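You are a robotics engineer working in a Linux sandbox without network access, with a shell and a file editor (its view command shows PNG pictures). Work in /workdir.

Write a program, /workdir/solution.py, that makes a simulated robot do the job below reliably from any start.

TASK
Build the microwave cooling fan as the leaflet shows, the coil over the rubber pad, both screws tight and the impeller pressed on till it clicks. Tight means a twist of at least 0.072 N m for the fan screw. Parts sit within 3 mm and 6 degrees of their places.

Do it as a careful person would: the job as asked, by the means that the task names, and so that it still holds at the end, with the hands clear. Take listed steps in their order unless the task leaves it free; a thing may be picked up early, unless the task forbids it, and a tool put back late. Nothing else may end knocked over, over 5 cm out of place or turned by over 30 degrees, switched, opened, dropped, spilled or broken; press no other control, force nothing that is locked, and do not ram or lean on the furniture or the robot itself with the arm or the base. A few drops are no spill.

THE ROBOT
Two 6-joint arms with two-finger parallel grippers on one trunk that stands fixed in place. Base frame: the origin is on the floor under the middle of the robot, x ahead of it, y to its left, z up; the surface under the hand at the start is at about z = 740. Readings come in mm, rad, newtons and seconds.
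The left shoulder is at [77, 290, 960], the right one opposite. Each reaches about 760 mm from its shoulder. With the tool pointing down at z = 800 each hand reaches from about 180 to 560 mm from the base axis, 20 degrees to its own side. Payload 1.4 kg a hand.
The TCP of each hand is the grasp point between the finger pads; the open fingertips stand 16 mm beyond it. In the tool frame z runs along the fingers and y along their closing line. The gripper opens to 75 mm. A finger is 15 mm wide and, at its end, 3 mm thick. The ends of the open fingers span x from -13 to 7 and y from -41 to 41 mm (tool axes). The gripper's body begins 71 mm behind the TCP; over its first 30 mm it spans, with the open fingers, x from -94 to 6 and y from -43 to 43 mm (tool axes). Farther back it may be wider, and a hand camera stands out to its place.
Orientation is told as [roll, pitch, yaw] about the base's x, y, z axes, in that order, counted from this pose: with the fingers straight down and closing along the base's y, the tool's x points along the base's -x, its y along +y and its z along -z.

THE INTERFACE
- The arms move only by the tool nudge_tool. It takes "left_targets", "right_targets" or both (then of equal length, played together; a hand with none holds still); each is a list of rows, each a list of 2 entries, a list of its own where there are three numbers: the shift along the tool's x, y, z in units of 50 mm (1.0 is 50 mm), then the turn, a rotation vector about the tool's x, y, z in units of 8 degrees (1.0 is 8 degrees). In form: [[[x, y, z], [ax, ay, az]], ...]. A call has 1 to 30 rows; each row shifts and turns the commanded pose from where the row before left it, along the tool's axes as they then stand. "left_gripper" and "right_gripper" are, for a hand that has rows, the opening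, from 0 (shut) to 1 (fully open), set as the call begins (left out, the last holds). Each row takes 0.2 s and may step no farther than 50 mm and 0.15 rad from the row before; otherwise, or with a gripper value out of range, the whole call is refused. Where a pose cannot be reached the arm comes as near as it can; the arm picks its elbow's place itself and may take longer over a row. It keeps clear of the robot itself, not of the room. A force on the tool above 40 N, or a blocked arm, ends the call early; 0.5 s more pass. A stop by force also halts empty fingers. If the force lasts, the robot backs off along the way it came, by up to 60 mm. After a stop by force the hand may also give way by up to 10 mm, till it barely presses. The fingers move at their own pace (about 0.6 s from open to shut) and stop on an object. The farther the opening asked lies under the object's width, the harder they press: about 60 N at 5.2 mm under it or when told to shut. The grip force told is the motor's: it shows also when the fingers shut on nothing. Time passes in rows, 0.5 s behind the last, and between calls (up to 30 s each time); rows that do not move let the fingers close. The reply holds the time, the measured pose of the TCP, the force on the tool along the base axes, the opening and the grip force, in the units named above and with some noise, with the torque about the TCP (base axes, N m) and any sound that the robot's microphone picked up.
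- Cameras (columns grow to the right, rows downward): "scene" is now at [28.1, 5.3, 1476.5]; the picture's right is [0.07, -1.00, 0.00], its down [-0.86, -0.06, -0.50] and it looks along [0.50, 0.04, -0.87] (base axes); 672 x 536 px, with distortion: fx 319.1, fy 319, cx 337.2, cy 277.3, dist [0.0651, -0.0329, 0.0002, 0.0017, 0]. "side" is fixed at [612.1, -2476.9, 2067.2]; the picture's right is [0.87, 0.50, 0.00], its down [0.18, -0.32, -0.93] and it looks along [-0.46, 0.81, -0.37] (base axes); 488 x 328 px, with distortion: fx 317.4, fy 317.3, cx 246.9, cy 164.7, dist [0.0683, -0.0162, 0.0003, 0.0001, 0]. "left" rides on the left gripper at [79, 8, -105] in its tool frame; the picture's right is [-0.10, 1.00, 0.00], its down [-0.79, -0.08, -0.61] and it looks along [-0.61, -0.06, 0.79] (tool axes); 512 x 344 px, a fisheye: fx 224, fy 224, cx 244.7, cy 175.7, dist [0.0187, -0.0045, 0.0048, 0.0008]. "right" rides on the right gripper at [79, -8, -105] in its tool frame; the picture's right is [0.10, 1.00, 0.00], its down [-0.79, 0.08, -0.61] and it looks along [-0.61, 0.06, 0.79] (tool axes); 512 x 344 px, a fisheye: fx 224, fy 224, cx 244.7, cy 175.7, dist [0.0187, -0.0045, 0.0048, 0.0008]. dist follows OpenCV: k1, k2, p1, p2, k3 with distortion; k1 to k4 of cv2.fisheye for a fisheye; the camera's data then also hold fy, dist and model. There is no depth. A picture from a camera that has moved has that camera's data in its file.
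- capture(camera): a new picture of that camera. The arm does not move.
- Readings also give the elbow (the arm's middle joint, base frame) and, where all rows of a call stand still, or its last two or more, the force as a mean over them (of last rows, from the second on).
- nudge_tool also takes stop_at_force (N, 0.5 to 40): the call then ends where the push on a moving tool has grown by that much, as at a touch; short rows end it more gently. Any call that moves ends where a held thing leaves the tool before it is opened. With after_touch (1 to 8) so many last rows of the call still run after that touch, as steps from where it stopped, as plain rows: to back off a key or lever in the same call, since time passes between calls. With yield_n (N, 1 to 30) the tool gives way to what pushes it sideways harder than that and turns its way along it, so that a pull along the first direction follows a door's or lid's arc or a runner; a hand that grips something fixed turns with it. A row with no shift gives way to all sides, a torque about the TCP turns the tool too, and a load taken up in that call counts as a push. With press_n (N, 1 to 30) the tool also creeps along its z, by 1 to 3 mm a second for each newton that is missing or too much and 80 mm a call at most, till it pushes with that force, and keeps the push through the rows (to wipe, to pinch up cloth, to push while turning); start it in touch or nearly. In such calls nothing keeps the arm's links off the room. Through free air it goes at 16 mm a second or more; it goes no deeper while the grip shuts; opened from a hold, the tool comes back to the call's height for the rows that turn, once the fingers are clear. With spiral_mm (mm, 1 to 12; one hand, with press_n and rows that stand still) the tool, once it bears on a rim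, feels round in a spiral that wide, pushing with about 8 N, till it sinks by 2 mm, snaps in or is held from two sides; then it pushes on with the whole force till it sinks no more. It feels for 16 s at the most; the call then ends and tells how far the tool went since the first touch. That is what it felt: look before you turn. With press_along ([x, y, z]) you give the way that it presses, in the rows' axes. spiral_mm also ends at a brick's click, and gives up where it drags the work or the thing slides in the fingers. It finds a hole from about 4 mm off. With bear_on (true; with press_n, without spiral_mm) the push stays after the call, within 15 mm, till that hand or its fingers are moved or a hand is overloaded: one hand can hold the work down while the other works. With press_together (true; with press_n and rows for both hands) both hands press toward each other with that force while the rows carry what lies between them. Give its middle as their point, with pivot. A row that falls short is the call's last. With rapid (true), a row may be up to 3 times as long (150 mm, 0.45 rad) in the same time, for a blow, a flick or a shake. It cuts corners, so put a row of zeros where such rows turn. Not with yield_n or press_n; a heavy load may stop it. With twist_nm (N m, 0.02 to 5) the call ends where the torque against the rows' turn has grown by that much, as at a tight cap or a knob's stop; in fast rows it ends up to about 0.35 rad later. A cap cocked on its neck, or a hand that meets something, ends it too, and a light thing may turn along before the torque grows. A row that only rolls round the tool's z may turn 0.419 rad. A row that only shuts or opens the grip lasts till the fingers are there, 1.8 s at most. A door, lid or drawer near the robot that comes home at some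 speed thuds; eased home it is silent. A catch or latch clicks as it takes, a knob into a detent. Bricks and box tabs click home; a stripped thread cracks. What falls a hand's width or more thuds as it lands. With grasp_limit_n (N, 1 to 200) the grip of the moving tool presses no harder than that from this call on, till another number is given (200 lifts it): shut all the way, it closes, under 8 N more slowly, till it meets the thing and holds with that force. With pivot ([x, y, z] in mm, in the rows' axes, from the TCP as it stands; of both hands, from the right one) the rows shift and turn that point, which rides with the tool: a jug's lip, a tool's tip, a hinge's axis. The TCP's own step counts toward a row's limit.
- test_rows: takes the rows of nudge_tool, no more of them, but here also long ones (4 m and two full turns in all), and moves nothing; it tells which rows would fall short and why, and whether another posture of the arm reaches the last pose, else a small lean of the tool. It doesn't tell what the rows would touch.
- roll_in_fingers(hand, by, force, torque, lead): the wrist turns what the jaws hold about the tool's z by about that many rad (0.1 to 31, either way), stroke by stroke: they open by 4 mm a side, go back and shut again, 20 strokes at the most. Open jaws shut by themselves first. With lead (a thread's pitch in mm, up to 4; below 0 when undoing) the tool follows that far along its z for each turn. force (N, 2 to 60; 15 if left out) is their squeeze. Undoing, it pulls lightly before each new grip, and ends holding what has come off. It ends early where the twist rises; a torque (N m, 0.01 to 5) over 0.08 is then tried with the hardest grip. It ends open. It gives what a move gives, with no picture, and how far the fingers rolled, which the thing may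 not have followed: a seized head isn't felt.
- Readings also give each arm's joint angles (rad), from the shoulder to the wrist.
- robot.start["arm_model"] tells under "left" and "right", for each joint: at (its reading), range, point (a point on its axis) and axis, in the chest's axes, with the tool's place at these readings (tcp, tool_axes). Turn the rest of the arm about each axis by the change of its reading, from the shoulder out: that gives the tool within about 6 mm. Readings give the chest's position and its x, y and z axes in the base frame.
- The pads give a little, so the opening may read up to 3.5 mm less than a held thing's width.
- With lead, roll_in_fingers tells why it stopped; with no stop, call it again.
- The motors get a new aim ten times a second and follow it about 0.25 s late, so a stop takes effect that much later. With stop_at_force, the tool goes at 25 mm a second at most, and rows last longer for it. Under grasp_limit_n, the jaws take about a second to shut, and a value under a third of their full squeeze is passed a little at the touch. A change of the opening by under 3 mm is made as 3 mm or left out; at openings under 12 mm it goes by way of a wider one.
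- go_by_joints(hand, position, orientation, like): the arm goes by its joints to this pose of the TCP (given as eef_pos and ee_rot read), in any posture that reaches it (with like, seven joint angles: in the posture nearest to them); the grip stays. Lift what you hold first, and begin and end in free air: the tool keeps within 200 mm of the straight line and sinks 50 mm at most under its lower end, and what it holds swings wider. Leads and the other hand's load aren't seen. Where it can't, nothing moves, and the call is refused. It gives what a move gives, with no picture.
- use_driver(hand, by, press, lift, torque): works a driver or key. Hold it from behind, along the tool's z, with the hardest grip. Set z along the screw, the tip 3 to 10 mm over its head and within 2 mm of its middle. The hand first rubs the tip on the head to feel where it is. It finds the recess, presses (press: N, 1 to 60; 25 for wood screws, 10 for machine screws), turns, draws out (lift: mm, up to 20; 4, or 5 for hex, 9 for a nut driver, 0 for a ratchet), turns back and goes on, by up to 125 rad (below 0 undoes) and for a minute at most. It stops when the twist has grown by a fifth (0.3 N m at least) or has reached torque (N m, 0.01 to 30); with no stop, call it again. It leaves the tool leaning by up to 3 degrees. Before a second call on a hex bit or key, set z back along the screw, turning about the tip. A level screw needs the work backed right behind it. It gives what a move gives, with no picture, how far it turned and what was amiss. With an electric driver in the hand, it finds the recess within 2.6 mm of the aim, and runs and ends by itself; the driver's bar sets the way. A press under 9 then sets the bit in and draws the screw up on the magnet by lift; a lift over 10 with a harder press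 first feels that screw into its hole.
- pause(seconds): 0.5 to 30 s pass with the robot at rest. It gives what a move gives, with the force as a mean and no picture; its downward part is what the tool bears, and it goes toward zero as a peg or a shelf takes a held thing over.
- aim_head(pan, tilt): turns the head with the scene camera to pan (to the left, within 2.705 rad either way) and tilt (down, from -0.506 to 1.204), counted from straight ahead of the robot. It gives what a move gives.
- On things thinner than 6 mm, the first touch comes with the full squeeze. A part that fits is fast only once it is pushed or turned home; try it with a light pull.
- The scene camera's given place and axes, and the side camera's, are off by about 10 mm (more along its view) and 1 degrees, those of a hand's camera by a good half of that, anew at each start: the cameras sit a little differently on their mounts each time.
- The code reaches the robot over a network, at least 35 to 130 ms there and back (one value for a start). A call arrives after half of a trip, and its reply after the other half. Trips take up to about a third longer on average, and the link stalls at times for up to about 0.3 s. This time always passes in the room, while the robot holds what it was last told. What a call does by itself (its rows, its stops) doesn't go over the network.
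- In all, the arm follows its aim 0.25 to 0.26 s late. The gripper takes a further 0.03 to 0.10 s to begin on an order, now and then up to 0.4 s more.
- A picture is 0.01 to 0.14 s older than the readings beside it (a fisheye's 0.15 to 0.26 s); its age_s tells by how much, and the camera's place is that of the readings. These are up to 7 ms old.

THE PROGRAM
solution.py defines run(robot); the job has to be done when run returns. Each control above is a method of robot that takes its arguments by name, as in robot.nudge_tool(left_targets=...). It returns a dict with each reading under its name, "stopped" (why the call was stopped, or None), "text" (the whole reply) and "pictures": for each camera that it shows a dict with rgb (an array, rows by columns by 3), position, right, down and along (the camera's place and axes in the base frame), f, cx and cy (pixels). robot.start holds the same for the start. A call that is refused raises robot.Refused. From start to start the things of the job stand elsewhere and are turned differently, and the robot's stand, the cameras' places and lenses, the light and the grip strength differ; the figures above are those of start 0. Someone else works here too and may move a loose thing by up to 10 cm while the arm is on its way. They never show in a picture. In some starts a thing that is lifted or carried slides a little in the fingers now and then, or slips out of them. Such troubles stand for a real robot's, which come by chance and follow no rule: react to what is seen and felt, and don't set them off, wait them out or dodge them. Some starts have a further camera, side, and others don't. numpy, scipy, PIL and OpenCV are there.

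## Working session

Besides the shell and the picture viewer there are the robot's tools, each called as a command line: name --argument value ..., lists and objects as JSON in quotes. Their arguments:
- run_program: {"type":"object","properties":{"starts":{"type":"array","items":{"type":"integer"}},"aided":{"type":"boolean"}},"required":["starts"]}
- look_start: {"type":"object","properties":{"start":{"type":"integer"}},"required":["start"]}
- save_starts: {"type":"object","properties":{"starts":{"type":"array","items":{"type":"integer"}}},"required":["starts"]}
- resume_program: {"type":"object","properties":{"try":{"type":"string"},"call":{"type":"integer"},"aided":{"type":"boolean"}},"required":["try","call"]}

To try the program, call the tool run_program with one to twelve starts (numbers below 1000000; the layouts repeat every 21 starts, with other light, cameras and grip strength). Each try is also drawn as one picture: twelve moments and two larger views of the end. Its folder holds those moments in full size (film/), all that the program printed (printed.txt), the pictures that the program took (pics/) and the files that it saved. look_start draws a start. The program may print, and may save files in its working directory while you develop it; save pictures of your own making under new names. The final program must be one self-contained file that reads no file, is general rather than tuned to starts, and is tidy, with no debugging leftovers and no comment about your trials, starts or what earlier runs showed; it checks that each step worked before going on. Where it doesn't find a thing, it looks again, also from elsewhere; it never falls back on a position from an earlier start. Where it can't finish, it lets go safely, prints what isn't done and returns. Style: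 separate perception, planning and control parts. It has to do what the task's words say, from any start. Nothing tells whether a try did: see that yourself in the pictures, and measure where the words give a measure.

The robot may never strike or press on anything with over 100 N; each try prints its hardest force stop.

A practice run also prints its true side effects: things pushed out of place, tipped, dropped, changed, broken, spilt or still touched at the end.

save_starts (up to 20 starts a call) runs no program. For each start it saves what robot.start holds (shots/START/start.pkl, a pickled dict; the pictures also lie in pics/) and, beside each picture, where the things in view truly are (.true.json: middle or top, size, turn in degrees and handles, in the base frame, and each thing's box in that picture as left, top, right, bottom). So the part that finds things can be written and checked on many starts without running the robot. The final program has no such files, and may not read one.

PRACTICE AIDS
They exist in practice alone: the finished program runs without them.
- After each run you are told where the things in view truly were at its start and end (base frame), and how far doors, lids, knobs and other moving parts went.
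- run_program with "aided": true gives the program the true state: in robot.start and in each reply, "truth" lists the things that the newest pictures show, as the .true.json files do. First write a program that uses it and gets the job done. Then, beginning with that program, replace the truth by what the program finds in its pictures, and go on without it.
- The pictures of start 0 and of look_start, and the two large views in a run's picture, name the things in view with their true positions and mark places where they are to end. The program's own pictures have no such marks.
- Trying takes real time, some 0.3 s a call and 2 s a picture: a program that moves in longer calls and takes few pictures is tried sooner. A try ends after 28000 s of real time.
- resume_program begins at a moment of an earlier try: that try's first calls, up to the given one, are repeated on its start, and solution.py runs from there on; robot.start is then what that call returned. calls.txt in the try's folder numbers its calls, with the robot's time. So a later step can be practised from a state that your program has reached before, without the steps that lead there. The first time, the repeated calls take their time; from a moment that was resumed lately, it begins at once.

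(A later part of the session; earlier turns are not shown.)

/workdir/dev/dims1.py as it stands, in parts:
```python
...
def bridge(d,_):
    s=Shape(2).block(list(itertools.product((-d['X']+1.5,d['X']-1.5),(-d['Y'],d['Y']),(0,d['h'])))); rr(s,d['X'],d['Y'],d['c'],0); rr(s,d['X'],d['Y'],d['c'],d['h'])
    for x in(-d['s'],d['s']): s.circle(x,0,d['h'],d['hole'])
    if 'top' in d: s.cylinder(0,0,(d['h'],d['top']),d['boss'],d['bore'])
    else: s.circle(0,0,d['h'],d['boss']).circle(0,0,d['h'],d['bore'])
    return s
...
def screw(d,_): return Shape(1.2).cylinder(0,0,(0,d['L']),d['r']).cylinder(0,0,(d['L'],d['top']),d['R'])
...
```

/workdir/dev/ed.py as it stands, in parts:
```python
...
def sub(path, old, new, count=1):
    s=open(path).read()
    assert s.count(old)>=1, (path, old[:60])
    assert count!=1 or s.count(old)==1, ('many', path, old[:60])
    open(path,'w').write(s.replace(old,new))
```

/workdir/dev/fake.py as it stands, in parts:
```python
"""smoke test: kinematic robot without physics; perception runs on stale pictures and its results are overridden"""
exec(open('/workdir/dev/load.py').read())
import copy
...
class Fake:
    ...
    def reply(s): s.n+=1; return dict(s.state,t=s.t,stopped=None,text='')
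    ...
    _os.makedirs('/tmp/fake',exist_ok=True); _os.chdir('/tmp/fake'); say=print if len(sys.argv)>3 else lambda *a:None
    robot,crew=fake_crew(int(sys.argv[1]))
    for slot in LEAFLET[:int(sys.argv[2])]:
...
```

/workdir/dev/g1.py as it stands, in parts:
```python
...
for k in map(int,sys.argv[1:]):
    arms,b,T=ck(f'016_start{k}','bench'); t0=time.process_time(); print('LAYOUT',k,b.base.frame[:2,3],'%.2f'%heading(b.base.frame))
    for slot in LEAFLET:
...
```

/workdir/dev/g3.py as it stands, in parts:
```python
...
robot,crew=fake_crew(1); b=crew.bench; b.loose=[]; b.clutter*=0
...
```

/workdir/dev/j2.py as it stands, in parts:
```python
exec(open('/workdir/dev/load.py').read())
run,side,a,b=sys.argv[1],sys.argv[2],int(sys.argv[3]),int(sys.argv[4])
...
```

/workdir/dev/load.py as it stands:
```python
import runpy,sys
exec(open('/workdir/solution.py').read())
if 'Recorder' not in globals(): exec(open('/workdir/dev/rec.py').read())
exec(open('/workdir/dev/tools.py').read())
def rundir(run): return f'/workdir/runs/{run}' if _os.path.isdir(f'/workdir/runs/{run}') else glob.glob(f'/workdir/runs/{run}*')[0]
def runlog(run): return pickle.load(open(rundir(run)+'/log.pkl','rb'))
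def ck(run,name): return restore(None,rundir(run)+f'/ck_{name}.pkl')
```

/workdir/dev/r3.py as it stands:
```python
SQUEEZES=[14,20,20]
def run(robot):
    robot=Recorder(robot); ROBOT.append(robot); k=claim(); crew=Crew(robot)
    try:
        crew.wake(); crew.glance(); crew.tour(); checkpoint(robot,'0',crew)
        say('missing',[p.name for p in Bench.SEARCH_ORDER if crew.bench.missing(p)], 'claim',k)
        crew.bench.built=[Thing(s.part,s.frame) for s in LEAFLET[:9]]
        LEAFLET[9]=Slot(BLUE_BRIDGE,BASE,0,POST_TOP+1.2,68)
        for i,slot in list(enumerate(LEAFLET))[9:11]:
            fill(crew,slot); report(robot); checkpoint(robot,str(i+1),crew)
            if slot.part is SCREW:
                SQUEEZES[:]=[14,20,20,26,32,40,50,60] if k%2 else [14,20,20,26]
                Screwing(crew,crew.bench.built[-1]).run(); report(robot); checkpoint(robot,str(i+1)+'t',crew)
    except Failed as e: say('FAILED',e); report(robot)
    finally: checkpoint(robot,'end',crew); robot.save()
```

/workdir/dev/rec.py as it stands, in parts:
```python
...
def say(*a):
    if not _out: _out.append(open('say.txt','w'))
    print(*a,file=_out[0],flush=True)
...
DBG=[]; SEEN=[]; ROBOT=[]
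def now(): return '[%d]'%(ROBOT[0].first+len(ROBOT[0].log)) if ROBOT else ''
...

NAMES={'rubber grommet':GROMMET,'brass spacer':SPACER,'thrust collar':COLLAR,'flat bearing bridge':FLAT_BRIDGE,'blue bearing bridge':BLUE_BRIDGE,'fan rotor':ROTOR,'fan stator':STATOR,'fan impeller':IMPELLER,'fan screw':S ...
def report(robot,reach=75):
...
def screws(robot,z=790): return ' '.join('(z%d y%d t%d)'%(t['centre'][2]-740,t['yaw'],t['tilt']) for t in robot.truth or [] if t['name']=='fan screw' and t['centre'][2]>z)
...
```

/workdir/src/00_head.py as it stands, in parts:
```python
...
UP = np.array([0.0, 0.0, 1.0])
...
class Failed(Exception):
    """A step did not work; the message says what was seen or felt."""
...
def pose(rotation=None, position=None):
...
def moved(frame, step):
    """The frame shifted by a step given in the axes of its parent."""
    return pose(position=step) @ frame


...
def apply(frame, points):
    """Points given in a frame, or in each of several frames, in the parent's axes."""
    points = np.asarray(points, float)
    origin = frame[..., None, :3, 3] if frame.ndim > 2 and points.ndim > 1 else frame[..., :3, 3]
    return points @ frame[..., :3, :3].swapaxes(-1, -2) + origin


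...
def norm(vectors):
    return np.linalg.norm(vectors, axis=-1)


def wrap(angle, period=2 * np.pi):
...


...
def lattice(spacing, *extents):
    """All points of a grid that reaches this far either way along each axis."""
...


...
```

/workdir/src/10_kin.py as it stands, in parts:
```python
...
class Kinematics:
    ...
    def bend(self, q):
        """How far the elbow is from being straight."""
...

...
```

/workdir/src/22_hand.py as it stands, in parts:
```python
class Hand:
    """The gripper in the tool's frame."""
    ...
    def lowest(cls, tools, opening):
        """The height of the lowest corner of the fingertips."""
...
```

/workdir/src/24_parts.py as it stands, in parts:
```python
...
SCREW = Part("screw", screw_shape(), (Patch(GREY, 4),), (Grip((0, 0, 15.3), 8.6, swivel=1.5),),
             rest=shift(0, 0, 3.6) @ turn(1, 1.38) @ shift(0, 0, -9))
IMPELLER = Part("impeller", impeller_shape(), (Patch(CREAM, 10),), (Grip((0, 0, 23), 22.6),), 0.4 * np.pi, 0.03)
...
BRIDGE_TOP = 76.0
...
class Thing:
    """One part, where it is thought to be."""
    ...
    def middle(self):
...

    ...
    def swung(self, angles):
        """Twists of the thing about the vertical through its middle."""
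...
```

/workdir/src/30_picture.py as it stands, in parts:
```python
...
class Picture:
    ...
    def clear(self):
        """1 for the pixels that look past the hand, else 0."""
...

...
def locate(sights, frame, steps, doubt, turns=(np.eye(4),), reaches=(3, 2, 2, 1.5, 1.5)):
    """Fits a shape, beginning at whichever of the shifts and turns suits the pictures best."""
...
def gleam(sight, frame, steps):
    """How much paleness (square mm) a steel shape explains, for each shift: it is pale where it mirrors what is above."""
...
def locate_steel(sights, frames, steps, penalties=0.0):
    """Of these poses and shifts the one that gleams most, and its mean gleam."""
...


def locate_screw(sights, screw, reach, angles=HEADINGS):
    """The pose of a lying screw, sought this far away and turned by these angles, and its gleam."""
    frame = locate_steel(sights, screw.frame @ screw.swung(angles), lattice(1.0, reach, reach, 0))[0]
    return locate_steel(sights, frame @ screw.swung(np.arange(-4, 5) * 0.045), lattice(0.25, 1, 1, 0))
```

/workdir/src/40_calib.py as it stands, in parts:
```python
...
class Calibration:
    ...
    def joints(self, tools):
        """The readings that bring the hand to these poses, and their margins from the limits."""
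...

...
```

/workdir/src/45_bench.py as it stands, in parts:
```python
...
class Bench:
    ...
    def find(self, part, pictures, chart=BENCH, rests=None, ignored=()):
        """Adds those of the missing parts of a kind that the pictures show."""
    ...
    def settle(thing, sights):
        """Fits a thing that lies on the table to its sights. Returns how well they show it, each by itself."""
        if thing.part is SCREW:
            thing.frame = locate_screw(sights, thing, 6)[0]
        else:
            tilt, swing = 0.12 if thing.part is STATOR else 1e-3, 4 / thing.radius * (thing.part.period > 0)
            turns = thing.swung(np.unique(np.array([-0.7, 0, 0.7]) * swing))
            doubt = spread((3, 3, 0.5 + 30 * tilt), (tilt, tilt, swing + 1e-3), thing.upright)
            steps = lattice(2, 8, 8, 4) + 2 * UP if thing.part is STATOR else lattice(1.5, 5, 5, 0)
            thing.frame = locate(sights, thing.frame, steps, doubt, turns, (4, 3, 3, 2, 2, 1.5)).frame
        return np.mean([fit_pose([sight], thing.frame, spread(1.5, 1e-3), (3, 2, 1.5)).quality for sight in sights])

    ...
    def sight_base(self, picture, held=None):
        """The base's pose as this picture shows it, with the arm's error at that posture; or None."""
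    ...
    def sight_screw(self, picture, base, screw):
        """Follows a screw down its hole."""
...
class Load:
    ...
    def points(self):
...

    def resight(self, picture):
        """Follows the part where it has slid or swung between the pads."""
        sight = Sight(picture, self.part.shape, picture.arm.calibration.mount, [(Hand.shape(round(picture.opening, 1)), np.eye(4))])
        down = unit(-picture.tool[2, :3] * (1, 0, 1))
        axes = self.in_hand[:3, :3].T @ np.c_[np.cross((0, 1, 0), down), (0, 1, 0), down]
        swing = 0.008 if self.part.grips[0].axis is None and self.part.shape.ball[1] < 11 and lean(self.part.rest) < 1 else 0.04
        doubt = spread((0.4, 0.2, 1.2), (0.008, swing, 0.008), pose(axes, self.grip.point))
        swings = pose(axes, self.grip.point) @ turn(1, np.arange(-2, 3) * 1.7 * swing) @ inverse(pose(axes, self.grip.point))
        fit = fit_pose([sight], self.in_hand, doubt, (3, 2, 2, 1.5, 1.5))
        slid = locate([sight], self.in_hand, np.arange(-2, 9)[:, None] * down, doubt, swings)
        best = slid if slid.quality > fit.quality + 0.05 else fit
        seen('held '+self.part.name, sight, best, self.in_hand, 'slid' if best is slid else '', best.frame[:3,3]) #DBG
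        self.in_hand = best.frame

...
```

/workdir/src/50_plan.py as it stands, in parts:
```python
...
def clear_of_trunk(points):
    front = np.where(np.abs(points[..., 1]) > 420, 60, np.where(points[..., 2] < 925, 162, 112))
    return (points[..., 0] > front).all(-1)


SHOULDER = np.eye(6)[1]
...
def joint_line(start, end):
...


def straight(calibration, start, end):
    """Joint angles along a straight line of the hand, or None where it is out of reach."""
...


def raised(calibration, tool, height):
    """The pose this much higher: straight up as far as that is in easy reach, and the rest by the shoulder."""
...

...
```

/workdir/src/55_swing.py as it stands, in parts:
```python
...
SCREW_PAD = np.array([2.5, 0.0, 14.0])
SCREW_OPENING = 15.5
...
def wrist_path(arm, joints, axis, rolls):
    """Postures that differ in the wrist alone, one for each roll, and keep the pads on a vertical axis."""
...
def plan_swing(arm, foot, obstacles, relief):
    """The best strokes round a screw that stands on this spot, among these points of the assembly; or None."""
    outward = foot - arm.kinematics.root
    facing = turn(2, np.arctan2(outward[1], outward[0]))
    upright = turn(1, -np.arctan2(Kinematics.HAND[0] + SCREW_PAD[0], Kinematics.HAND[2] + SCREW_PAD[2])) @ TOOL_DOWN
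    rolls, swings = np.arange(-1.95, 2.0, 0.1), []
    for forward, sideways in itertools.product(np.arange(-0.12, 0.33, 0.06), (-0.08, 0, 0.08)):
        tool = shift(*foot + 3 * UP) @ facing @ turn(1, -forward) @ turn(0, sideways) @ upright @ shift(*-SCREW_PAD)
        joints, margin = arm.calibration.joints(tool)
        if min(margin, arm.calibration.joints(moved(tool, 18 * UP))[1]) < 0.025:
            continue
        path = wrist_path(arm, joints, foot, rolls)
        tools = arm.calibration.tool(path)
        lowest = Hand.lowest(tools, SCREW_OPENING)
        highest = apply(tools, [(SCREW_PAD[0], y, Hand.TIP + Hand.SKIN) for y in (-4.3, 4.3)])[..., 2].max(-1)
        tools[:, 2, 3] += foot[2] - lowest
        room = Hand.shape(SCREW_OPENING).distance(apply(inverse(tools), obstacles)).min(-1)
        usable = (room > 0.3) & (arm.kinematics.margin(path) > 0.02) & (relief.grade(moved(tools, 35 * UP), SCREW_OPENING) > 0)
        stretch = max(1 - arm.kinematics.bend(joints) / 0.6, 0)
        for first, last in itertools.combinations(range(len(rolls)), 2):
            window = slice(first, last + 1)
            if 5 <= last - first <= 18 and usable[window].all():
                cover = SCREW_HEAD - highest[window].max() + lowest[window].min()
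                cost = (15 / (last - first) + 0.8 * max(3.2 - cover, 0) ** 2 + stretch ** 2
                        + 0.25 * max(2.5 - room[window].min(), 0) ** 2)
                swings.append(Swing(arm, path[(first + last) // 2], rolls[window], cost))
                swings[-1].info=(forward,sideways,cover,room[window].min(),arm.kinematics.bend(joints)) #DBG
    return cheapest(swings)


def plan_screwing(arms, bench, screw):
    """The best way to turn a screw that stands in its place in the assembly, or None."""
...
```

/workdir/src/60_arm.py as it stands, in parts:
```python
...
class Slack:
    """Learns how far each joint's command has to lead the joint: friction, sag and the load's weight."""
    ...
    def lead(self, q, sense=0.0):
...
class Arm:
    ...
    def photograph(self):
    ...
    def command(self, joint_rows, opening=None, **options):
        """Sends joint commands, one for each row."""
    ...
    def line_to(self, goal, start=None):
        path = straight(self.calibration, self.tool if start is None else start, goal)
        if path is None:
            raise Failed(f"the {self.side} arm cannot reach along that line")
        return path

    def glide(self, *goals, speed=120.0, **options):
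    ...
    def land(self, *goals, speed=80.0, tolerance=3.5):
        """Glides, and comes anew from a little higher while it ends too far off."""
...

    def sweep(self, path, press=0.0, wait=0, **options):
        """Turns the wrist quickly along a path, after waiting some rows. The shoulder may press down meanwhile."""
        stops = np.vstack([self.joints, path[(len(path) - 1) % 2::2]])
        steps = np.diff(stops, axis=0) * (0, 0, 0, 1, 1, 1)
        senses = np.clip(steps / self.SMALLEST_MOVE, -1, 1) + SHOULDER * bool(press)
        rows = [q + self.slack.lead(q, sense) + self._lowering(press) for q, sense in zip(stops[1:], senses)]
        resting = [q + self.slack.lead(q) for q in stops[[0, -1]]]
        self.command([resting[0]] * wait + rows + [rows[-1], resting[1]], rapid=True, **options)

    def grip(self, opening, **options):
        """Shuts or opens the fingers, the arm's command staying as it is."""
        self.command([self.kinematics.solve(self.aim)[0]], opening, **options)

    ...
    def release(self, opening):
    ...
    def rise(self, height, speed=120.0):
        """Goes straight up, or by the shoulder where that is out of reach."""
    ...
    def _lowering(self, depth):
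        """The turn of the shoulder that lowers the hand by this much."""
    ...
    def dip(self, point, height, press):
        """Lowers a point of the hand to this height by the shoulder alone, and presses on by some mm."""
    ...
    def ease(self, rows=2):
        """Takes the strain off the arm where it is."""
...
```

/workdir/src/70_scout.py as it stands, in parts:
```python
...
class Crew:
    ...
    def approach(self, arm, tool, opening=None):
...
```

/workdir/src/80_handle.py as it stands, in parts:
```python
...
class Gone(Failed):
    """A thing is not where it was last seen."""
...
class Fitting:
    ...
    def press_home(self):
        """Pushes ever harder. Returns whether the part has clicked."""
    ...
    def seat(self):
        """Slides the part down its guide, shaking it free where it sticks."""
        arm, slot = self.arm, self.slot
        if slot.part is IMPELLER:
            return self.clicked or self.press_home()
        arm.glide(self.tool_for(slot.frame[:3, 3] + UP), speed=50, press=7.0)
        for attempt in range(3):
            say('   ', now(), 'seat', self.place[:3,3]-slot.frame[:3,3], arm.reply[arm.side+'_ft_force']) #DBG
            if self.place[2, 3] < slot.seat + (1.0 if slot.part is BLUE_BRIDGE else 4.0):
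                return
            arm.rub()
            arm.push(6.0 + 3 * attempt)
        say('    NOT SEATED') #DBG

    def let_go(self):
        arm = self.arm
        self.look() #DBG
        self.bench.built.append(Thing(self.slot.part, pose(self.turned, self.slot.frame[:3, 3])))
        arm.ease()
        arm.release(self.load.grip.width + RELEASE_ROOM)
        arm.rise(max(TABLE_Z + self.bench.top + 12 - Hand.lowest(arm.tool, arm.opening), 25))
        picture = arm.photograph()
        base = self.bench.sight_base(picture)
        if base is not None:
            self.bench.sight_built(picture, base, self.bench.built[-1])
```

```bash
cd /workdir && cat > /tmp/e2.py <<'E'
import sys; sys.path.insert(0,'/workdir/dev')
from ed import sub
P='src/80_handle.py'
sub(P,"self.bench.built.append(Thing(self.slot.part, pose(self.turned, self.slot.frame[:3, 3])))","self.bench.built.append(Thing(self.slot.part, self.slot.frame @ pose(self.turned if self.slot.part is IMPELLER else None)))")
sub(P,'''            return self.clicked or self.press_home()
''','''            return self.clicked or self.press_home()
        if slot.part is SCREW:
            return
''')
P='src/45_bench.py'
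sub(P,'''        slid = locate([sight], self.in_hand, np.arange(-2, 9)[:, None] * down, doubt, swings)
        best = slid if slid.quality > fit.quality + 0.05 else fit
''','''        slid = locate([sight], self.in_hand, np.arange(-2, 9)[:, None] * down, doubt, swings)
        best = slid if slid.quality > fit.quality + (0.2 if self.part is SCREW else 0.05) else fit
''')
sub(P,"            thing.frame = locate_screw(sights, thing, 6)[0]\n","            thing.frame, shine = locate_screw(sights, thing, 6)\n            if shine < 5:\n                return 0.0\n")
P='src/30_picture.py'
sub(P,'''    frame = locate_steel(sights, screw.frame @ screw.swung(angles), lattice(1.0, reach, reach, 0))[0]
    return locate_steel(sights, frame @ screw.swung(np.arange(-4, 5) * 0.045), lattice(0.25, 1, 1, 0))
''','''    frame = locate_steel(sights, screw.frame @ screw.swung(angles), lattice(1.0, reach, reach, 0))[0]
    frame, shine = locate_steel(sights, frame @ screw.swung(np.arange(-4, 5) * 0.045), lattice(0.25, 1, 1, 0))
    beyond = np.mean([gleam(sight, frame, np.outer((-17, 17), frame[:3, 2] * (1, 1, 0))) for sight in sights], 0)
    return frame, shine - 3 * max(beyond.max(), 0)
''')
sub(P,'and its gleam."""\n    frame = locate_steel','and its gleam.\n\n    What gleams on beyond its ends is something longer.\n    """\n    frame = locate_steel')
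P='src/50_plan.py'
sub(P,"np.where(points[..., 2] < 925, 162, 112))","np.where(np.abs(points[..., 2] - 872) < 58, 178, 125))")
P='src/55_swing.py'
sub(P,"stretch = max(1 - arm.kinematics.bend(joints) / 0.6, 0)","stretch = 4 * max(1 - arm.kinematics.bend(joints) / 0.65, 0)")
sub(P,"np.arange(-0.12, 0.33, 0.06)","np.arange(-0.12, 0.45, 0.06)")
P='src/60_arm.py'
s=open(P).read()
a=s.index('    def sweep('); b=s.index('    def grip(')
s=s[:a]+'''    def sweep(self, path, opening, press=0.0):
        """Sets the fingers, then turns the wrist quickly along a path. The shoulder may press down meanwhile.

        Returns the twist (N m) that the wrist exerts beyond its friction at the end.
        """
        stops = np.vstack([self.joints, path[(len(path) - 1) % 2::2]])
        senses = np.clip(np.diff(stops, axis=0) * (0, 0, 0, 1, 1, 1) / self.SMALLEST_MOVE, -1, 1) + SHOULDER * bool(press)
        rows = [q + self.slack.lead(q, sense) + self._lowering(press) for q, sense in zip(stops[1:], senses)]
        start = np.r_[path[0, :3], self.joints[3:]]
        self.command([start + self.slack.lead(start)] * 3 + rows + rows[-1:], opening, rapid=True)
        way = stops[-1] - stops[-2]
        return (Slack.STIFFNESS * (stops[-1] - self.joints) * way)[3:].sum() / abs(way[5])

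'''+s[b:]
s=s.replace('''        path = straight(self.calibration, self.tool if start is None else start, goal)
        if path is None:
            raise Failed(f"the {self.side} arm cannot reach along that line")
        return path
''','''        start = self.tool if start is None else start
        path = straight(self.calibration, start, goal)
        if path is None:
            ends, margins = self.calibration.joints(np.array([start, goal]))
            if margins[1] < 0.005:
                raise Failed(f"the {self.side} arm does not reach there")
            return joint_line(*ends)
        return path
''')
open(P,'w').write(s)
E
python /tmp/e2.py; cat > src/85_screw.py <<'E'


class Screwing:
    """Turns a standing screw down with the fingers, till they slip on its head with a twist that is tight enough."""

    WIDE = 22.0

    def __init__(self, crew, screw):
        self.crew, self.bench, self.screw = crew, crew.bench, screw
        self.swing = plan_screwing(crew.arms, crew.bench, screw)
        if self.swing is None:
            raise Failed("no hand can turn the screw where it stands")
        self.arm, self.base = self.swing.arm, self.bench.base.frame
        self.stance = None
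        say(now(), 'SWING', self.arm.side, self.swing.rolls[[0,-1]], np.array(self.swing.info)) #DBG

    @property
    def foot(self):
        return apply(self.base, np.r_[self.screw.frame[:2, 3], BRIDGE_TOP])

    def look(self):
        picture = self.arm.photograph()
        self.base = self.bench.sight_base(picture)
        if self.base is None:
            raise Gone(self.bench.base)
        self.bench.sight_screw(picture, self.base, self.screw)

    def path(self):
        return wrist_path(self.arm, self.stance, self.foot, self.swing.rolls)

    def come_round(self):
        """Brings the open fingers down round the head, a little over the bridge."""
        arm, tool = self.arm, self.arm.calibration.tool(self.swing.joints)
        self.crew.approach(arm, raised(arm.calibration, tool, 36), self.WIDE)
        self.look()
        tool = moved(tool, self.foot - apply(tool, SCREW_PAD))
        tool = moved(tool, (self.foot[2] + 5.0 - Hand.lowest(tool, SCREW_OPENING)) * UP)
        arm.land(raised(arm.calibration, tool, 12), tool, speed=60)
        self.stance = arm.joints
        self.look()

    def stroke(self, aim, press=0.0):
        """Goes back with open fingers, grips and turns. Returns the twist that the wrist exerts at the end."""
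        arm, path = self.arm, self.path()
        free = arm.sweep(path[path[:, 5] < arm.joints[5] - 0.04][::-1], SCREW_OPENING)
        back = apply(arm.tool, SCREW_PAD) - self.foot #DBG
        twist = arm.sweep(path[1:], aim, press)
        f=lambda v:' '.join('%.1f'%x for x in v) #DBG
        say('   ', now(), 't%.0f'%arm.reply['t'], 'back', f(back), 'end', f(apply(arm.tool, SCREW_PAD) - self.foot), 'aim %.1f held %.1f %.0fN'%(aim,arm.opening,arm.squeeze), 'low %.1f'%(Hand.lowest(arm.tool,arm.opening)-self.foot[2]), 'twist %.3f free %.3f'%(twist,free), screws(arm.robot)) #DBG
        return twist

    def touch_bridge(self):
        arm = self.arm
        arm.sweep(self.path()[len(self.swing.rolls) // 2:][::-1], 12.5)
        arm.dip(SCREW_PAD, apply(arm.tool, SCREW_PAD)[2] + self.foot[2] - Hand.lowest(arm.tool, arm.opening), 8.0)
        arm.ease()
        self.stance = arm.joints
        say('    touched', Hand.lowest(arm.tool,arm.opening)-self.foot[2]) #DBG

    def run(self):
        self.come_round()
        for _ in range(5):
            self.stroke(6.8, press=6.0)
        self.touch_bridge()
        self.look()
        for count in range(int(90 / np.ptp(self.swing.rolls))):
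            self.stroke(6.8)
            heights = [t['centre'][2] - 740 for t in self.arm.robot.truth if t['name'] == 'fan screw' and t['centre'][2] > 790]
            if count % 6 == 5:
                self.touch_bridge()
                self.look()
                if not heights or count > 16 and heights[0] > 80: raise Failed('no progress')
                if heights[0] < 73:
                    if getattr(self, 'home', 0): break
                    self.home = 1
        for aim in SQUEEZES:
            self.stroke(aim)
        self.arm.release(self.WIDE - 4)
        self.arm.rise(42)
        self.look()
E
sed -i 's/SQUEEZES\[:\]=.*/SQUEEZES[:]=[7.5,7.5,6.8,6.8,6,6,6]+[5.2,5.2,5.2,4.4,4.4,4.4,3.6,3.6,3.6,0,0,0,0]*(k%2)/' dev/r3.py; ./build.sh dev/rec.py dev/r3.py && sed -i "s/^    robot,crew=fake_crew(int(sys.argv\[1\]))/    robot,crew=fake_crew(int(sys.argv[1])); robot.truth=[dict(name='fan screw',centre=(0,0,812),yaw=0,tilt=0)]/" dev/fake.py && (timeout 500 python dev/fake.py 1 11 2>&1 | tail -3 & python dev/g3.py; wait)
```

```text
spacer t 285 calls 195 cpu 11
blue bridge t 319 calls 217 cpu 12
screw t 514 calls 314 cpu 20
0 r c1.8 -0.2..0.8 f0.00 s0.00 cover 2.6 room 2.4 bend 0.71 | r c1.7 -0.6..0.6 f0.06 s0.00 cover 2.4 room 2.3 bend 0.67 1.7s
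1 r c1.2 -0.7..0.7 f0.00 s0.00 cover 2.8 room 2.7 bend 0.86 | r c1.2 0.7..2.0 f-0.06 s0.08 cover 2.9 room 2.6 bend 0.95 1.8s
2 r c1.2 0.7..2.0 f-0.06 s0.08 cover 2.9 room 2.9 bend 0.71 | r c1.4 -0.7..0.7 f0.00 s0.00 cover 2.8 room 2.4 bend 0.58 1.2s
3 l c1.2 -1.9..-0.6 f-0.06 s-0.08 cover 2.9 room 2.9 bend 0.69 | l c1.2 -0.6..0.9 f0.00 s0.00 cover 2.7 room 2.4 bend 0.67 1.9s
4 r c1.2 -0.7..0.7 f0.00 s0.00 cover 2.8 room 2.5 bend 1.02 | r c1.4 0.9..2.0 f-0.06 s0.08 cover 3.2 room 2.5 bend 1.22 1.8s
5 l c1.2 -0.6..0.9 f0.00 s0.00 cover 2.7 room 2.4 bend 1.00 | r c1.2 -0.7..0.7 f0.00 s0.00 cover 2.8 room 2.5 bend 1.42 2.1s
6 l c2.0 -1.9..-0.9 f0.00 s-0.08 cover 2.5 room 3.0 bend 0.60 | l c3.3 -0.2..0.5 f0.18 s0.00 cover 2.0 room 5.2 bend 0.63 1.4s
7 r c1.2 0.7..2.0 f-0.06 s0.08 cover 2.9 room 2.9 bend 0.95 | r c1.2 -0.7..0.7 f0.00 s0.00 cover 2.8 room 2.4 bend 0.96 1.6s
8 l c1.2 -0.6..0.9 f0.00 s0.00 cover 2.7 room 2.8 bend 0.78 | l c1.2 -1.9..-0.6 f-0.06 s-0.08 cover 2.9 room 2.5 bend 0.92 1.6s
9 l c1.2 -1.9..-0.6 f-0.06 s-0.08 cover 2.9 room 2.9 bend 0.90 | l c1.2 -0.6..0.9 f0.00 s0.00 cover 2.7 room 2.4 bend 0.78 2.1s
10 r c1.2 -0.7..0.7 f0.00 s0.00 cover 2.8 room 2.9 bend 0.68 | r c1.2 0.7..2.0 f-0.06 s0.08 cover 2.9 room 2.5 bend 0.78 1.9s
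11 r c1.3 -1.9..-0.7 f-0.06 s-0.08 cover 2.9 room 2.9 bend 0.80 | l c1.2 -0.6..0.9 f0.00 s0.00 cover 2.7 room 2.4 bend 1.70 2.1s
12 l c4.4 -0.2..0.5 f0.18 s0.00 cover 2.0 room 1.3 bend 0.51 | l c3.1 -0.3..0.6 f0.12 s0.00 cover 2.2 room 0.9 bend 0.60 1.2s
13 l c1.2 -0.6..0.9 f0.00 s0.00 cover 2.7 room 3.3 bend 1.16 | l c1.5 -1.9..-0.9 f-0.06 s-0.08 cover 3.4 room 2.4 bend 1.35 1.8s
14 r c1.4 -1.9..-0.7 f-0.06 s-0.08 cover 2.9 room 2.3 bend 0.60 | r c2.4 -0.4..0.4 f0.12 s0.00 cover 2.4 room 5.2 bend 0.64 1.1s
15 r c1.2 0.7..2.0 f-0.06 s0.08 cover 2.9 room 3.0 bend 1.56 | r c1.2 -0.7..0.7 f0.00 s0.00 cover 2.8 room 2.4 bend 1.57 1.5s
16 l c3.0 -0.3..0.6 f0.12 s0.00 cover 2.2 room 3.3 bend 0.52 | l c2.0 -1.9..-0.9 f0.00 s-0.08 cover 2.5 room 1.8 bend 0.68 1.6s
17 l c1.4 0.8..2.0 f-0.06 s0.08 cover 2.8 room 2.9 bend 1.15 | l c1.2 -0.6..0.9 f0.00 s0.00 cover 2.7 room 2.5 bend 0.98 1.8s
18 l c5.5 -0.1..0.4 f0.24 s0.00 cover 1.8 room 0.5 bend 0.63 | l c2.7 -0.3..0.6 f0.12 s0.00 cover 2.2 room 1.4 bend 0.72 1.3s
19 r c1.2 -0.7..0.7 f0.00 s0.00 cover 2.8 room 2.8 bend 0.63 | r c1.3 -1.9..-0.7 f-0.06 s-0.08 cover 2.9 room 2.5 bend 0.81 2.1s
20 l c2.5 -0.3..0.6 f0.12 s0.00 cover 2.2 room 1.9 bend 0.85 | l c3.9 -0.2..0.4 f0.18 s0.00 cover 2.0 room 1.6 bend 0.60 1.7s
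```

```bash
cd /workdir && cat > dev/truth.py <<'E'
import json,glob
def layout_truth(k):
    out=[]
    for x in glob.glob(f'/workdir/shots/{k%21}/**/*.true.json',recursive=True)+glob.glob(f'/workdir/shots/{k%21+21}/**/*.true.json',recursive=True):
        d=json.load(open(x)); d=d['things'] if isinstance(d,dict) else d
        for t in d:
            if not any(o['name']==t['name'] and max(abs(a-b) for a,b in zip(o['centre'],t['centre']))<6 for o in out): out.append(t)
    return out
E
cat > dev/p12.py <<'E'
exec(open('/workdir/dev/load.py').read()); exec(open('/workdir/dev/truth.py').read())
def crews():
    for r in sorted(glob.glob('runs/0[12][90]_start*')):
        c=ck(r[5:],'0'); yield r[5:],c.bench,c.pictures
    for k in (0,2,4,6,10):
        arms,b,T=ck(f'016_start{k}','bench'); A,P,_=ck(f'016_start{k}','survey')
        for p in P: p.arm=arms[p.arm.side]; p._values=None
        yield f'016_start{k}',b,P
for name,b,P in crews():
    k=int(name.split('start')[1]); b.loose=[t for t in b.loose if t.part is not SCREW]; DBG.clear(); b.find(SCREW,P)
    T=[t for t in layout_truth(k) if t['name']=='fan screw']; off=np.array([t['centre'] for t in layout_truth(k) if t['name']=='fan base'][0][:2])-b.base.frame[:2,3]
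    out=[]
    for _,score,q,th in DBG:
        d=[norm(th.middle[:2]+off-t['centre'][:2]) for t in T] or [99]; i=np.argmin(d)
        e=wrap(np.arctan2(th.frame[1,2],th.frame[0,2])-np.radians(T[i]['yaw']),np.pi) if d[i]<18 else 9
        out.append('%s%s(s%.2f q%.2f%s)'%('*' if th in b.loose else '','T' if d[i]<18 else 'f',score,q,' e%.2f'%e if d[i]<18 else ''))
    print(name,len(T),*out,flush=True)
E
(python dev/p12.py > /tmp/p12.txt 2>&1 &) ; sleep 100; cat /tmp/p12.txt
```

```text
Traceback (most recent call last):
  File "/workdir/dev/p12.py", line 9, in <module>
    for name,b,P in crews():
                    ~~~~~^^
  File "/workdir/dev/p12.py", line 4, in crews
    c=ck(r[5:],'0'); yield r[5:],c.bench,c.pictures
  File "<string>", line 7, in ck
  File "<string>", line 2528, in restore
FileNotFoundError: [Errno 2] No such file or directory: '/workdir/runs/010_start1/ck_0.pkl'
```

run_program --starts '[1,3,5,7,10,4]' --aided true

```text
start 1: the program ran to its end; ended at 627 s after 269 calls; force stops 0; side effects: none; picture: runs/021_start1/film.png
truly, at the start (base frame, mm): fan base middle [462.0, -37.0, 776.0], turned -91.0 degrees; rubber grommet middle [271.0, -81.0, 745.0], turned -16.0 degrees; brass spacer middle [360.0, -179.0, 745.0], turned -62.0 degrees; brass spacer middle [370.0, 218.0, 745.0], turned 91.0 degrees; rubber grommet middle [249.0, -10.0, 745.0], turned -174.0 degrees; brass spacer middle [370.0, 108.0, 745.0], turned 52.0 degrees; brass spacer middle [272.0, 249.0, 745.0], turned 45.0 degrees; flat bearing bridge middle [350.0, 290.0, 744.0], turned -164.0 degrees; fan rotor middle [305.0, 163.0, 781.0], turned 53.0 degrees; fan stator middle [338.0, -3.0, 754.0], turned 166.0 degrees; blue bearing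 bridge middle [231.0, 125.0, 746.0], turned -88.0 degrees; thrust collar middle [333.0, -88.0, 745.0], turned -10.0 degrees; fan impeller middle [523.0, -188.0, 753.0], turned 81.0 degrees; fan screw middle [369.0, -134.0, 744.0], turned -176.0 degrees; fan screw middle [428.0, -185.0, 744.0], turned 96.0 degrees; stator rest middle [446.0, 260.0, 745.0], turned -90.0 degrees
truly, at the end (base frame, mm): fan base middle [462.0, -37.0, 776.0], turned -91.0 degrees; rubber grommet middle [271.0, -81.0, 745.0], turned -16.0 degrees; brass spacer middle [360.0, -179.0, 745.0], turned -62.0 degrees; brass spacer middle [370.0, 218.0, 745.0], turned 91.0 degrees; rubber grommet middle [249.0, -10.0, 745.0], turned -174.0 degrees; brass spacer middle [367.0, 114.0, 745.0], turned 53.0 degrees; brass spacer middle [272.0, 249.0, 745.0], turned 45.0 degrees; flat bearing bridge middle [350.0, 290.0, 744.0], turned -164.0 degrees; fan rotor middle [305.0, 163.0, 781.0], turned 53.0 degrees; fan stator middle [338.0, -3.0, 754.0], turned 166.0 degrees; blue bearing bridge middle [460.0, -37.0, 814.0], turned -91.0 degrees; thrust collar middle [333.0, -88.0, 745.0], turned -10.0 degrees; fan impeller middle [523.0, -188.0, 753.0], turned 81.0 degrees; fan screw middle [369.0, -134.0, 744.0], turned -176.0 degrees; fan screw middle [460.0, -14.0, 811.0], turned 65.0 degrees; rotor block middle [502.0, 140.0, 749.0], turned -90.0 degrees

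start 3: the program ran to its end; ended at 289 s after 143 calls; force stops 0; side effects: fm high is still touched; picture: runs/021_start3/film.png
truly, at the start (base frame, mm): fan base middle [467.0, 5.0, 776.0], turned -104.0 degrees; rubber grommet middle [524.0, -150.0, 745.0], turned 86.0 degrees; brass spacer middle [573.0, 8.0, 745.0], turned -78.0 degrees; rubber grommet middle [421.0, 165.0, 745.0], turned 102.0 degrees; brass spacer middle [309.0, -1.0, 745.0], turned -4.0 degrees; brass spacer middle [490.0, -131.0, 745.0], turned -111.0 degrees; flat bearing bridge middle [386.0, 345.0, 744.0], turned -15.0 degrees; fan rotor middle [618.0, 49.0, 781.0], turned 17.0 degrees; fan stator middle [469.0, 292.0, 758.0], turned -36.0 degrees; blue bearing bridge middle [403.0, -116.0, 746.0], turned -20.0 degrees; fan impeller middle [539.0, -234.0, 753.0], turned -12.0 degrees; fan screw middle [326.0, -118.0, 744.0], turned 144.0 degrees; fan screw block middle [442.0, -250.0, 748.0], turned -90.0 degrees; green screwdriver middle [424.0, -402.0, 755.0], turned 25.0 degrees; stator rest middle [486.0, 249.0, 745.0], turned -89.0 degrees; rotor block middle [552.0, 140.0, 749.0], turned -90.0 degrees
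truly, at the end (base frame, mm): fan base middle [467.0, 5.0, 776.0], turned -104.0 degrees; rubber grommet middle [524.0, -150.0, 745.0], turned 86.0 degrees; brass spacer middle [573.0, 8.0, 745.0], turned -78.0 degrees; rubber grommet middle [421.0, 165.0, 745.0], turned 102.0 degrees; brass spacer middle [309.0, -1.0, 745.0], turned -4.0 degrees; brass spacer middle [490.0, -131.0, 745.0], turned -111.0 degrees; flat bearing bridge middle [386.0, 345.0, 744.0], turned -15.0 degrees; fan rotor middle [618.0, 49.0, 781.0], turned 17.0 degrees; blue bearing bridge middle [465.0, 6.0, 825.0], turned -104.0 degrees; thrust collar middle [619.0, -40.0, 745.0], turned -169.0 degrees; fan impeller middle [539.0, -234.0, 753.0], turned -12.0 degrees; fan screw middle [326.0, -118.0, 744.0], turned 144.0 degrees; fan screw middle [601.0, -95.0, 744.0], turned -45.0 degrees; rotor block middle [552.0, 140.0, 749.0], turned -90.0 degrees; green screwdriver middle [424.0, -402.0, 755.0], turned 25.0 degrees; fan screw block middle [442.0, -250.0, 748.0], turned -90.0 degrees

start 5: the program ran to its end; ended at 139 s after 68 calls; force stops 0; side effects: none; picture: runs/021_start5/film.png
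truly, at the start (base frame, mm): fan base middle [362.0, -56.0, 776.0], turned 51.0 degrees; rubber grommet middle [605.0, 45.0, 745.0], turned -8.0 degrees; brass spacer middle [549.0, -170.0, 745.0], turned -168.0 degrees; brass spacer middle [559.0, 126.0, 745.0], turned 35.0 degrees; rubber grommet middle [518.0, -79.0, 745.0], turned -172.0 degrees; brass spacer middle [581.0, -62.0, 745.0], turned 124.0 degrees; brass spacer middle [537.0, 193.0, 745.0], turned -80.0 degrees; flat bearing bridge middle [594.0, 218.0, 744.0], turned 95.0 degrees; fan rotor middle [513.0, 160.0, 781.0], turned 43.0 degrees; fan stator middle [496.0, 28.0, 754.0], turned 73.0 degrees; blue bearing bridge middle [254.0, -133.0, 746.0], turned 23.0 degrees; thrust collar middle [602.0, -135.0, 745.0], turned -158.0 degrees; fan impeller middle [379.0, -261.0, 753.0], turned -4.0 degrees; fan screw middle [308.0, 70.0, 744.0], turned 134.0 degrees; fan screw middle [209.0, -100.0, 743.0], turned -153.0 degrees; fan screw block middle [277.0, -206.0, 748.0], turned -135.0 degrees
truly, at the end (base frame, mm): fan base middle [362.0, -56.0, 776.0], turned 51.0 degrees; rubber grommet middle [605.0, 45.0, 745.0], turned -8.0 degrees; brass spacer middle [549.0, -170.0, 745.0], turned -168.0 degrees; brass spacer middle [559.0, 126.0, 745.0], turned 35.0 degrees; rubber grommet middle [518.0, -79.0, 745.0], turned -172.0 degrees; brass spacer middle [581.0, -62.0, 745.0], turned 124.0 degrees; brass spacer middle [537.0, 193.0, 745.0], turned -80.0 degrees; flat bearing bridge middle [594.0, 218.0, 744.0], turned 95.0 degrees; fan rotor middle [513.0, 160.0, 781.0], turned 43.0 degrees; fan stator middle [496.0, 28.0, 754.0], turned 73.0 degrees; blue bearing bridge middle [254.0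, -133.0, 746.0], turned 23.0 degrees; thrust collar middle [602.0, -135.0, 745.0], turned -158.0 degrees; fan impeller middle [379.0, -261.0, 753.0], turned -4.0 degrees; fan screw middle [308.0, 70.0, 744.0], turned 134.0 degrees; fan screw middle [209.0, -100.0, 743.0], turned -153.0 degrees; green screwdriver middle [268.0, -320.0, 755.0], turned -54.0 degrees

start 7: the program ran to its end; ended at 348 s after 171 calls; force stops 0; side effects: fm screw0 is still touched; picture: runs/021_start7/film.png
truly, at the start (base frame, mm): fan base middle [488.0, -106.0, 776.0], turned 95.0 degrees; rubber grommet middle [518.0, -244.0, 745.0], turned -116.0 degrees; brass spacer middle [474.0, 84.0, 745.0], turned -84.0 degrees; rubber grommet middle [390.0, -90.0, 745.0], turned 137.0 degrees; brass spacer middle [308.0, 100.0, 745.0], turned 110.0 degrees; brass spacer middle [430.0, -273.0, 745.0], turned 56.0 degrees; flat bearing bridge middle [614.0, -100.0, 744.0], turned 164.0 degrees; fan rotor middle [389.0, -204.0, 781.0], turned 107.0 degrees; fan stator middle [323.0, 206.0, 754.0], turned 168.0 degrees; blue bearing bridge middle [380.0, -364.0, 746.0], turned 80.0 degrees; thrust collar middle [298.0, -20.0, 745.0], turned 127.0 degrees; fan impeller middle [569.0, -339.0, 753.0], turned -153.0 degrees; fan screw middle [470.0, -247.0, 744.0], turned 169.0 degrees; fan screw middle [321.0, -337.0, 743.0], turned -110.0 degrees; stator rest middle [496.0, 160.0, 745.0], turned -90.0 degrees; rotor block middle [552.0, 40.0, 749.0], turned -90.0 degrees
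truly, at the end (base frame, mm): fan base middle [488.0, -106.0, 776.0], turned 95.0 degrees; rubber grommet middle [518.0, -244.0, 745.0], turned -116.0 degrees; brass spacer middle [474.0, 84.0, 745.0], turned -84.0 degrees; brass spacer middle [614.0, 47.0, 745.0], turned 127.0 degrees; rubber grommet middle [390.0, -90.0, 745.0], turned 137.0 degrees; brass spacer middle [308.0, 100.0, 745.0], turned 110.0 degrees; brass spacer middle [430.0, -273.0, 745.0], turned 56.0 degrees; flat bearing bridge middle [614.0, -100.0, 744.0], turned 164.0 degrees; fan rotor middle [389.0, -204.0, 781.0], turned 107.0 degrees; fan stator middle [323.0, 206.0, 754.0], turned 168.0 degrees; blue bearing bridge middle [490.0, -105.0, 814.0], turned 96.0 degrees; thrust collar middle [298.0, -20.0, 745.0], turned 127.0 degrees; fan impeller middle [569.0, -339.0, 753.0], turned -153.0 degrees; fan screw middle [493.0, -128.0, 814.0], turned -65.0 degrees; fan screw middle [321.0, -337.0, 743.0], turned -110.0 degrees; rotor block middle [552.0, 40.0, 749.0], turned -90.0 degrees

start 10: the program ran to its end; ended at 274 s after 124 calls; force stops 0; side effects: none; picture: runs/021_start10/film.png
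truly, at the start (base frame, mm): fan base middle [484.0, -38.0, 776.0], turned -93.0 degrees; rubber grommet middle [744.0, 168.0, 745.0], turned -44.0 degrees; brass spacer middle [427.0, 363.0, 745.0], turned 55.0 degrees; rubber grommet middle [504.0, 117.0, 745.0], turned -5.0 degrees; brass spacer middle [424.0, 221.0, 745.0], turned -105.0 degrees; brass spacer middle [535.0, -179.0, 745.0], turned -83.0 degrees; flat bearing bridge middle [611.0, 61.0, 744.0], turned 77.0 degrees; fan rotor middle [345.0, 280.0, 781.0], turned 162.0 degrees; fan stator middle [585.0, 282.0, 758.0], turned 110.0 degrees; blue bearing bridge middle [378.0, -100.0, 746.0], turned 107.0 degrees; thrust collar middle [349.0, 103.0, 745.0], turned 149.0 degrees; fan impeller middle [389.0, -269.0, 753.0], turned -21.0 degrees; fan screw middle [330.0, -106.0, 743.0], turned -70.0 degrees; fan screw block middle [492.0, -250.0, 748.0], turned -90.0 degrees; stator rest middle [533.0, 255.0, 745.0], turned -94.0 degrees; rotor block middle [602.0, 140.0, 749.0], turned -90.0 degrees
truly, at the end (base frame, mm): fan base middle [484.0, -38.0, 776.0], turned -93.0 degrees; rubber grommet middle [744.0, 168.0, 745.0], turned -44.0 degrees; brass spacer middle [427.0, 363.0, 745.0], turned 55.0 degrees; brass spacer middle [670.0, 283.0, 745.0], turned 63.0 degrees; rubber grommet middle [504.0, 117.0, 745.0], turned -5.0 degrees; brass spacer middle [535.0, -179.0, 745.0], turned -83.0 degrees; flat bearing bridge middle [611.0, 61.0, 744.0], turned 77.0 degrees; fan rotor middle [345.0, 280.0, 781.0], turned 162.0 degrees; fan stator middle [585.0, 282.0, 758.0], turned 110.0 degrees; blue bearing bridge middle [482.0, -38.0, 814.0], turned 88.0 degrees; thrust collar middle [349.0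, 103.0, 745.0], turned 149.0 degrees; fan impeller middle [389.0, -269.0, 753.0], turned -21.0 degrees; green screwdriver middle [480.0, -405.0, 755.0], turned -1.0 degrees; fan screw block middle [492.0, -250.0, 748.0], turned -90.0 degrees; stator rest middle [533.0, 255.0, 745.0], turned -94.0 degrees

start 4: the program ran to its end; ended at 105 s after 54 calls; force stops 0; side effects: none; picture: runs/021_start4/film.png
truly, at the start (base frame, mm): fan base middle [453.0, -78.0, 776.0], turned -136.0 degrees; rubber grommet middle [528.0, 200.0, 745.0], turned -42.0 degrees; brass spacer middle [293.0, -72.0, 745.0], turned 43.0 degrees; rubber grommet middle [518.0, 126.0, 745.0], turned -144.0 degrees; brass spacer middle [541.0, -1.0, 745.0], turned -63.0 degrees; flat bearing bridge middle [437.0, 172.0, 744.0], turned 40.0 degrees; fan rotor middle [373.0, 31.0, 781.0], turned 97.0 degrees; fan stator middle [608.0, 232.0, 754.0], turned -71.0 degrees; blue bearing bridge middle [267.0, -149.0, 746.0], turned -120.0 degrees; thrust collar middle [526.0, 59.0, 745.0], turned 84.0 degrees; fan impeller middle [391.0, -223.0, 753.0], turned -29.0 degrees; fan screw middle [318.0, 70.0, 744.0], turned -2.0 degrees; fan screw block middle [277.0, -206.0, 748.0], turned -135.0 degrees; green screwdriver middle [269.0, -360.0, 755.0], turned -19.0 degrees; leaflet middle [621.0, -277.0, 873.0], turned -140.0 degrees; rotor block middle [631.0, -8.0, 749.0], turned -135.0 degrees
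truly, at the end (base frame, mm): fan base middle [453.0, -78.0, 776.0], turned -136.0 degrees; rubber grommet middle [528.0, 200.0, 745.0], turned -42.0 degrees; brass spacer middle [560.0, 27.0, 745.0], turned 66.0 degrees; brass spacer middle [293.0, -72.0, 745.0], turned 43.0 degrees; rubber grommet middle [518.0, 126.0, 745.0], turned -144.0 degrees; brass spacer middle [569.0, -81.0, 745.0], turned -110.0 degrees; brass spacer middle [541.0, -1.0, 745.0], turned -63.0 degrees; flat bearing bridge middle [437.0, 172.0, 744.0], turned 40.0 degrees; fan rotor middle [373.0, 31.0, 781.0], turned 97.0 degrees; fan stator middle [608.0, 232.0, 754.0], turned -71.0 degrees; blue bearing bridge middle [267.0, -149.0, 746.0], turned -120.0 degrees; thrust collar middle [526.0, 59.0, 745.0], turned 84.0 degrees; fan impeller middle [391.0, -223.0, 753.0], turned -29.0 degrees; fan screw middle [482.0, 51.0, 744.0], turned -93.0 degrees; green screwdriver middle [269.0, -360.0, 755.0], turned -19.0 degrees; fan screw block middle [277.0, -206.0, 748.0], turned -135.0 degrees
```

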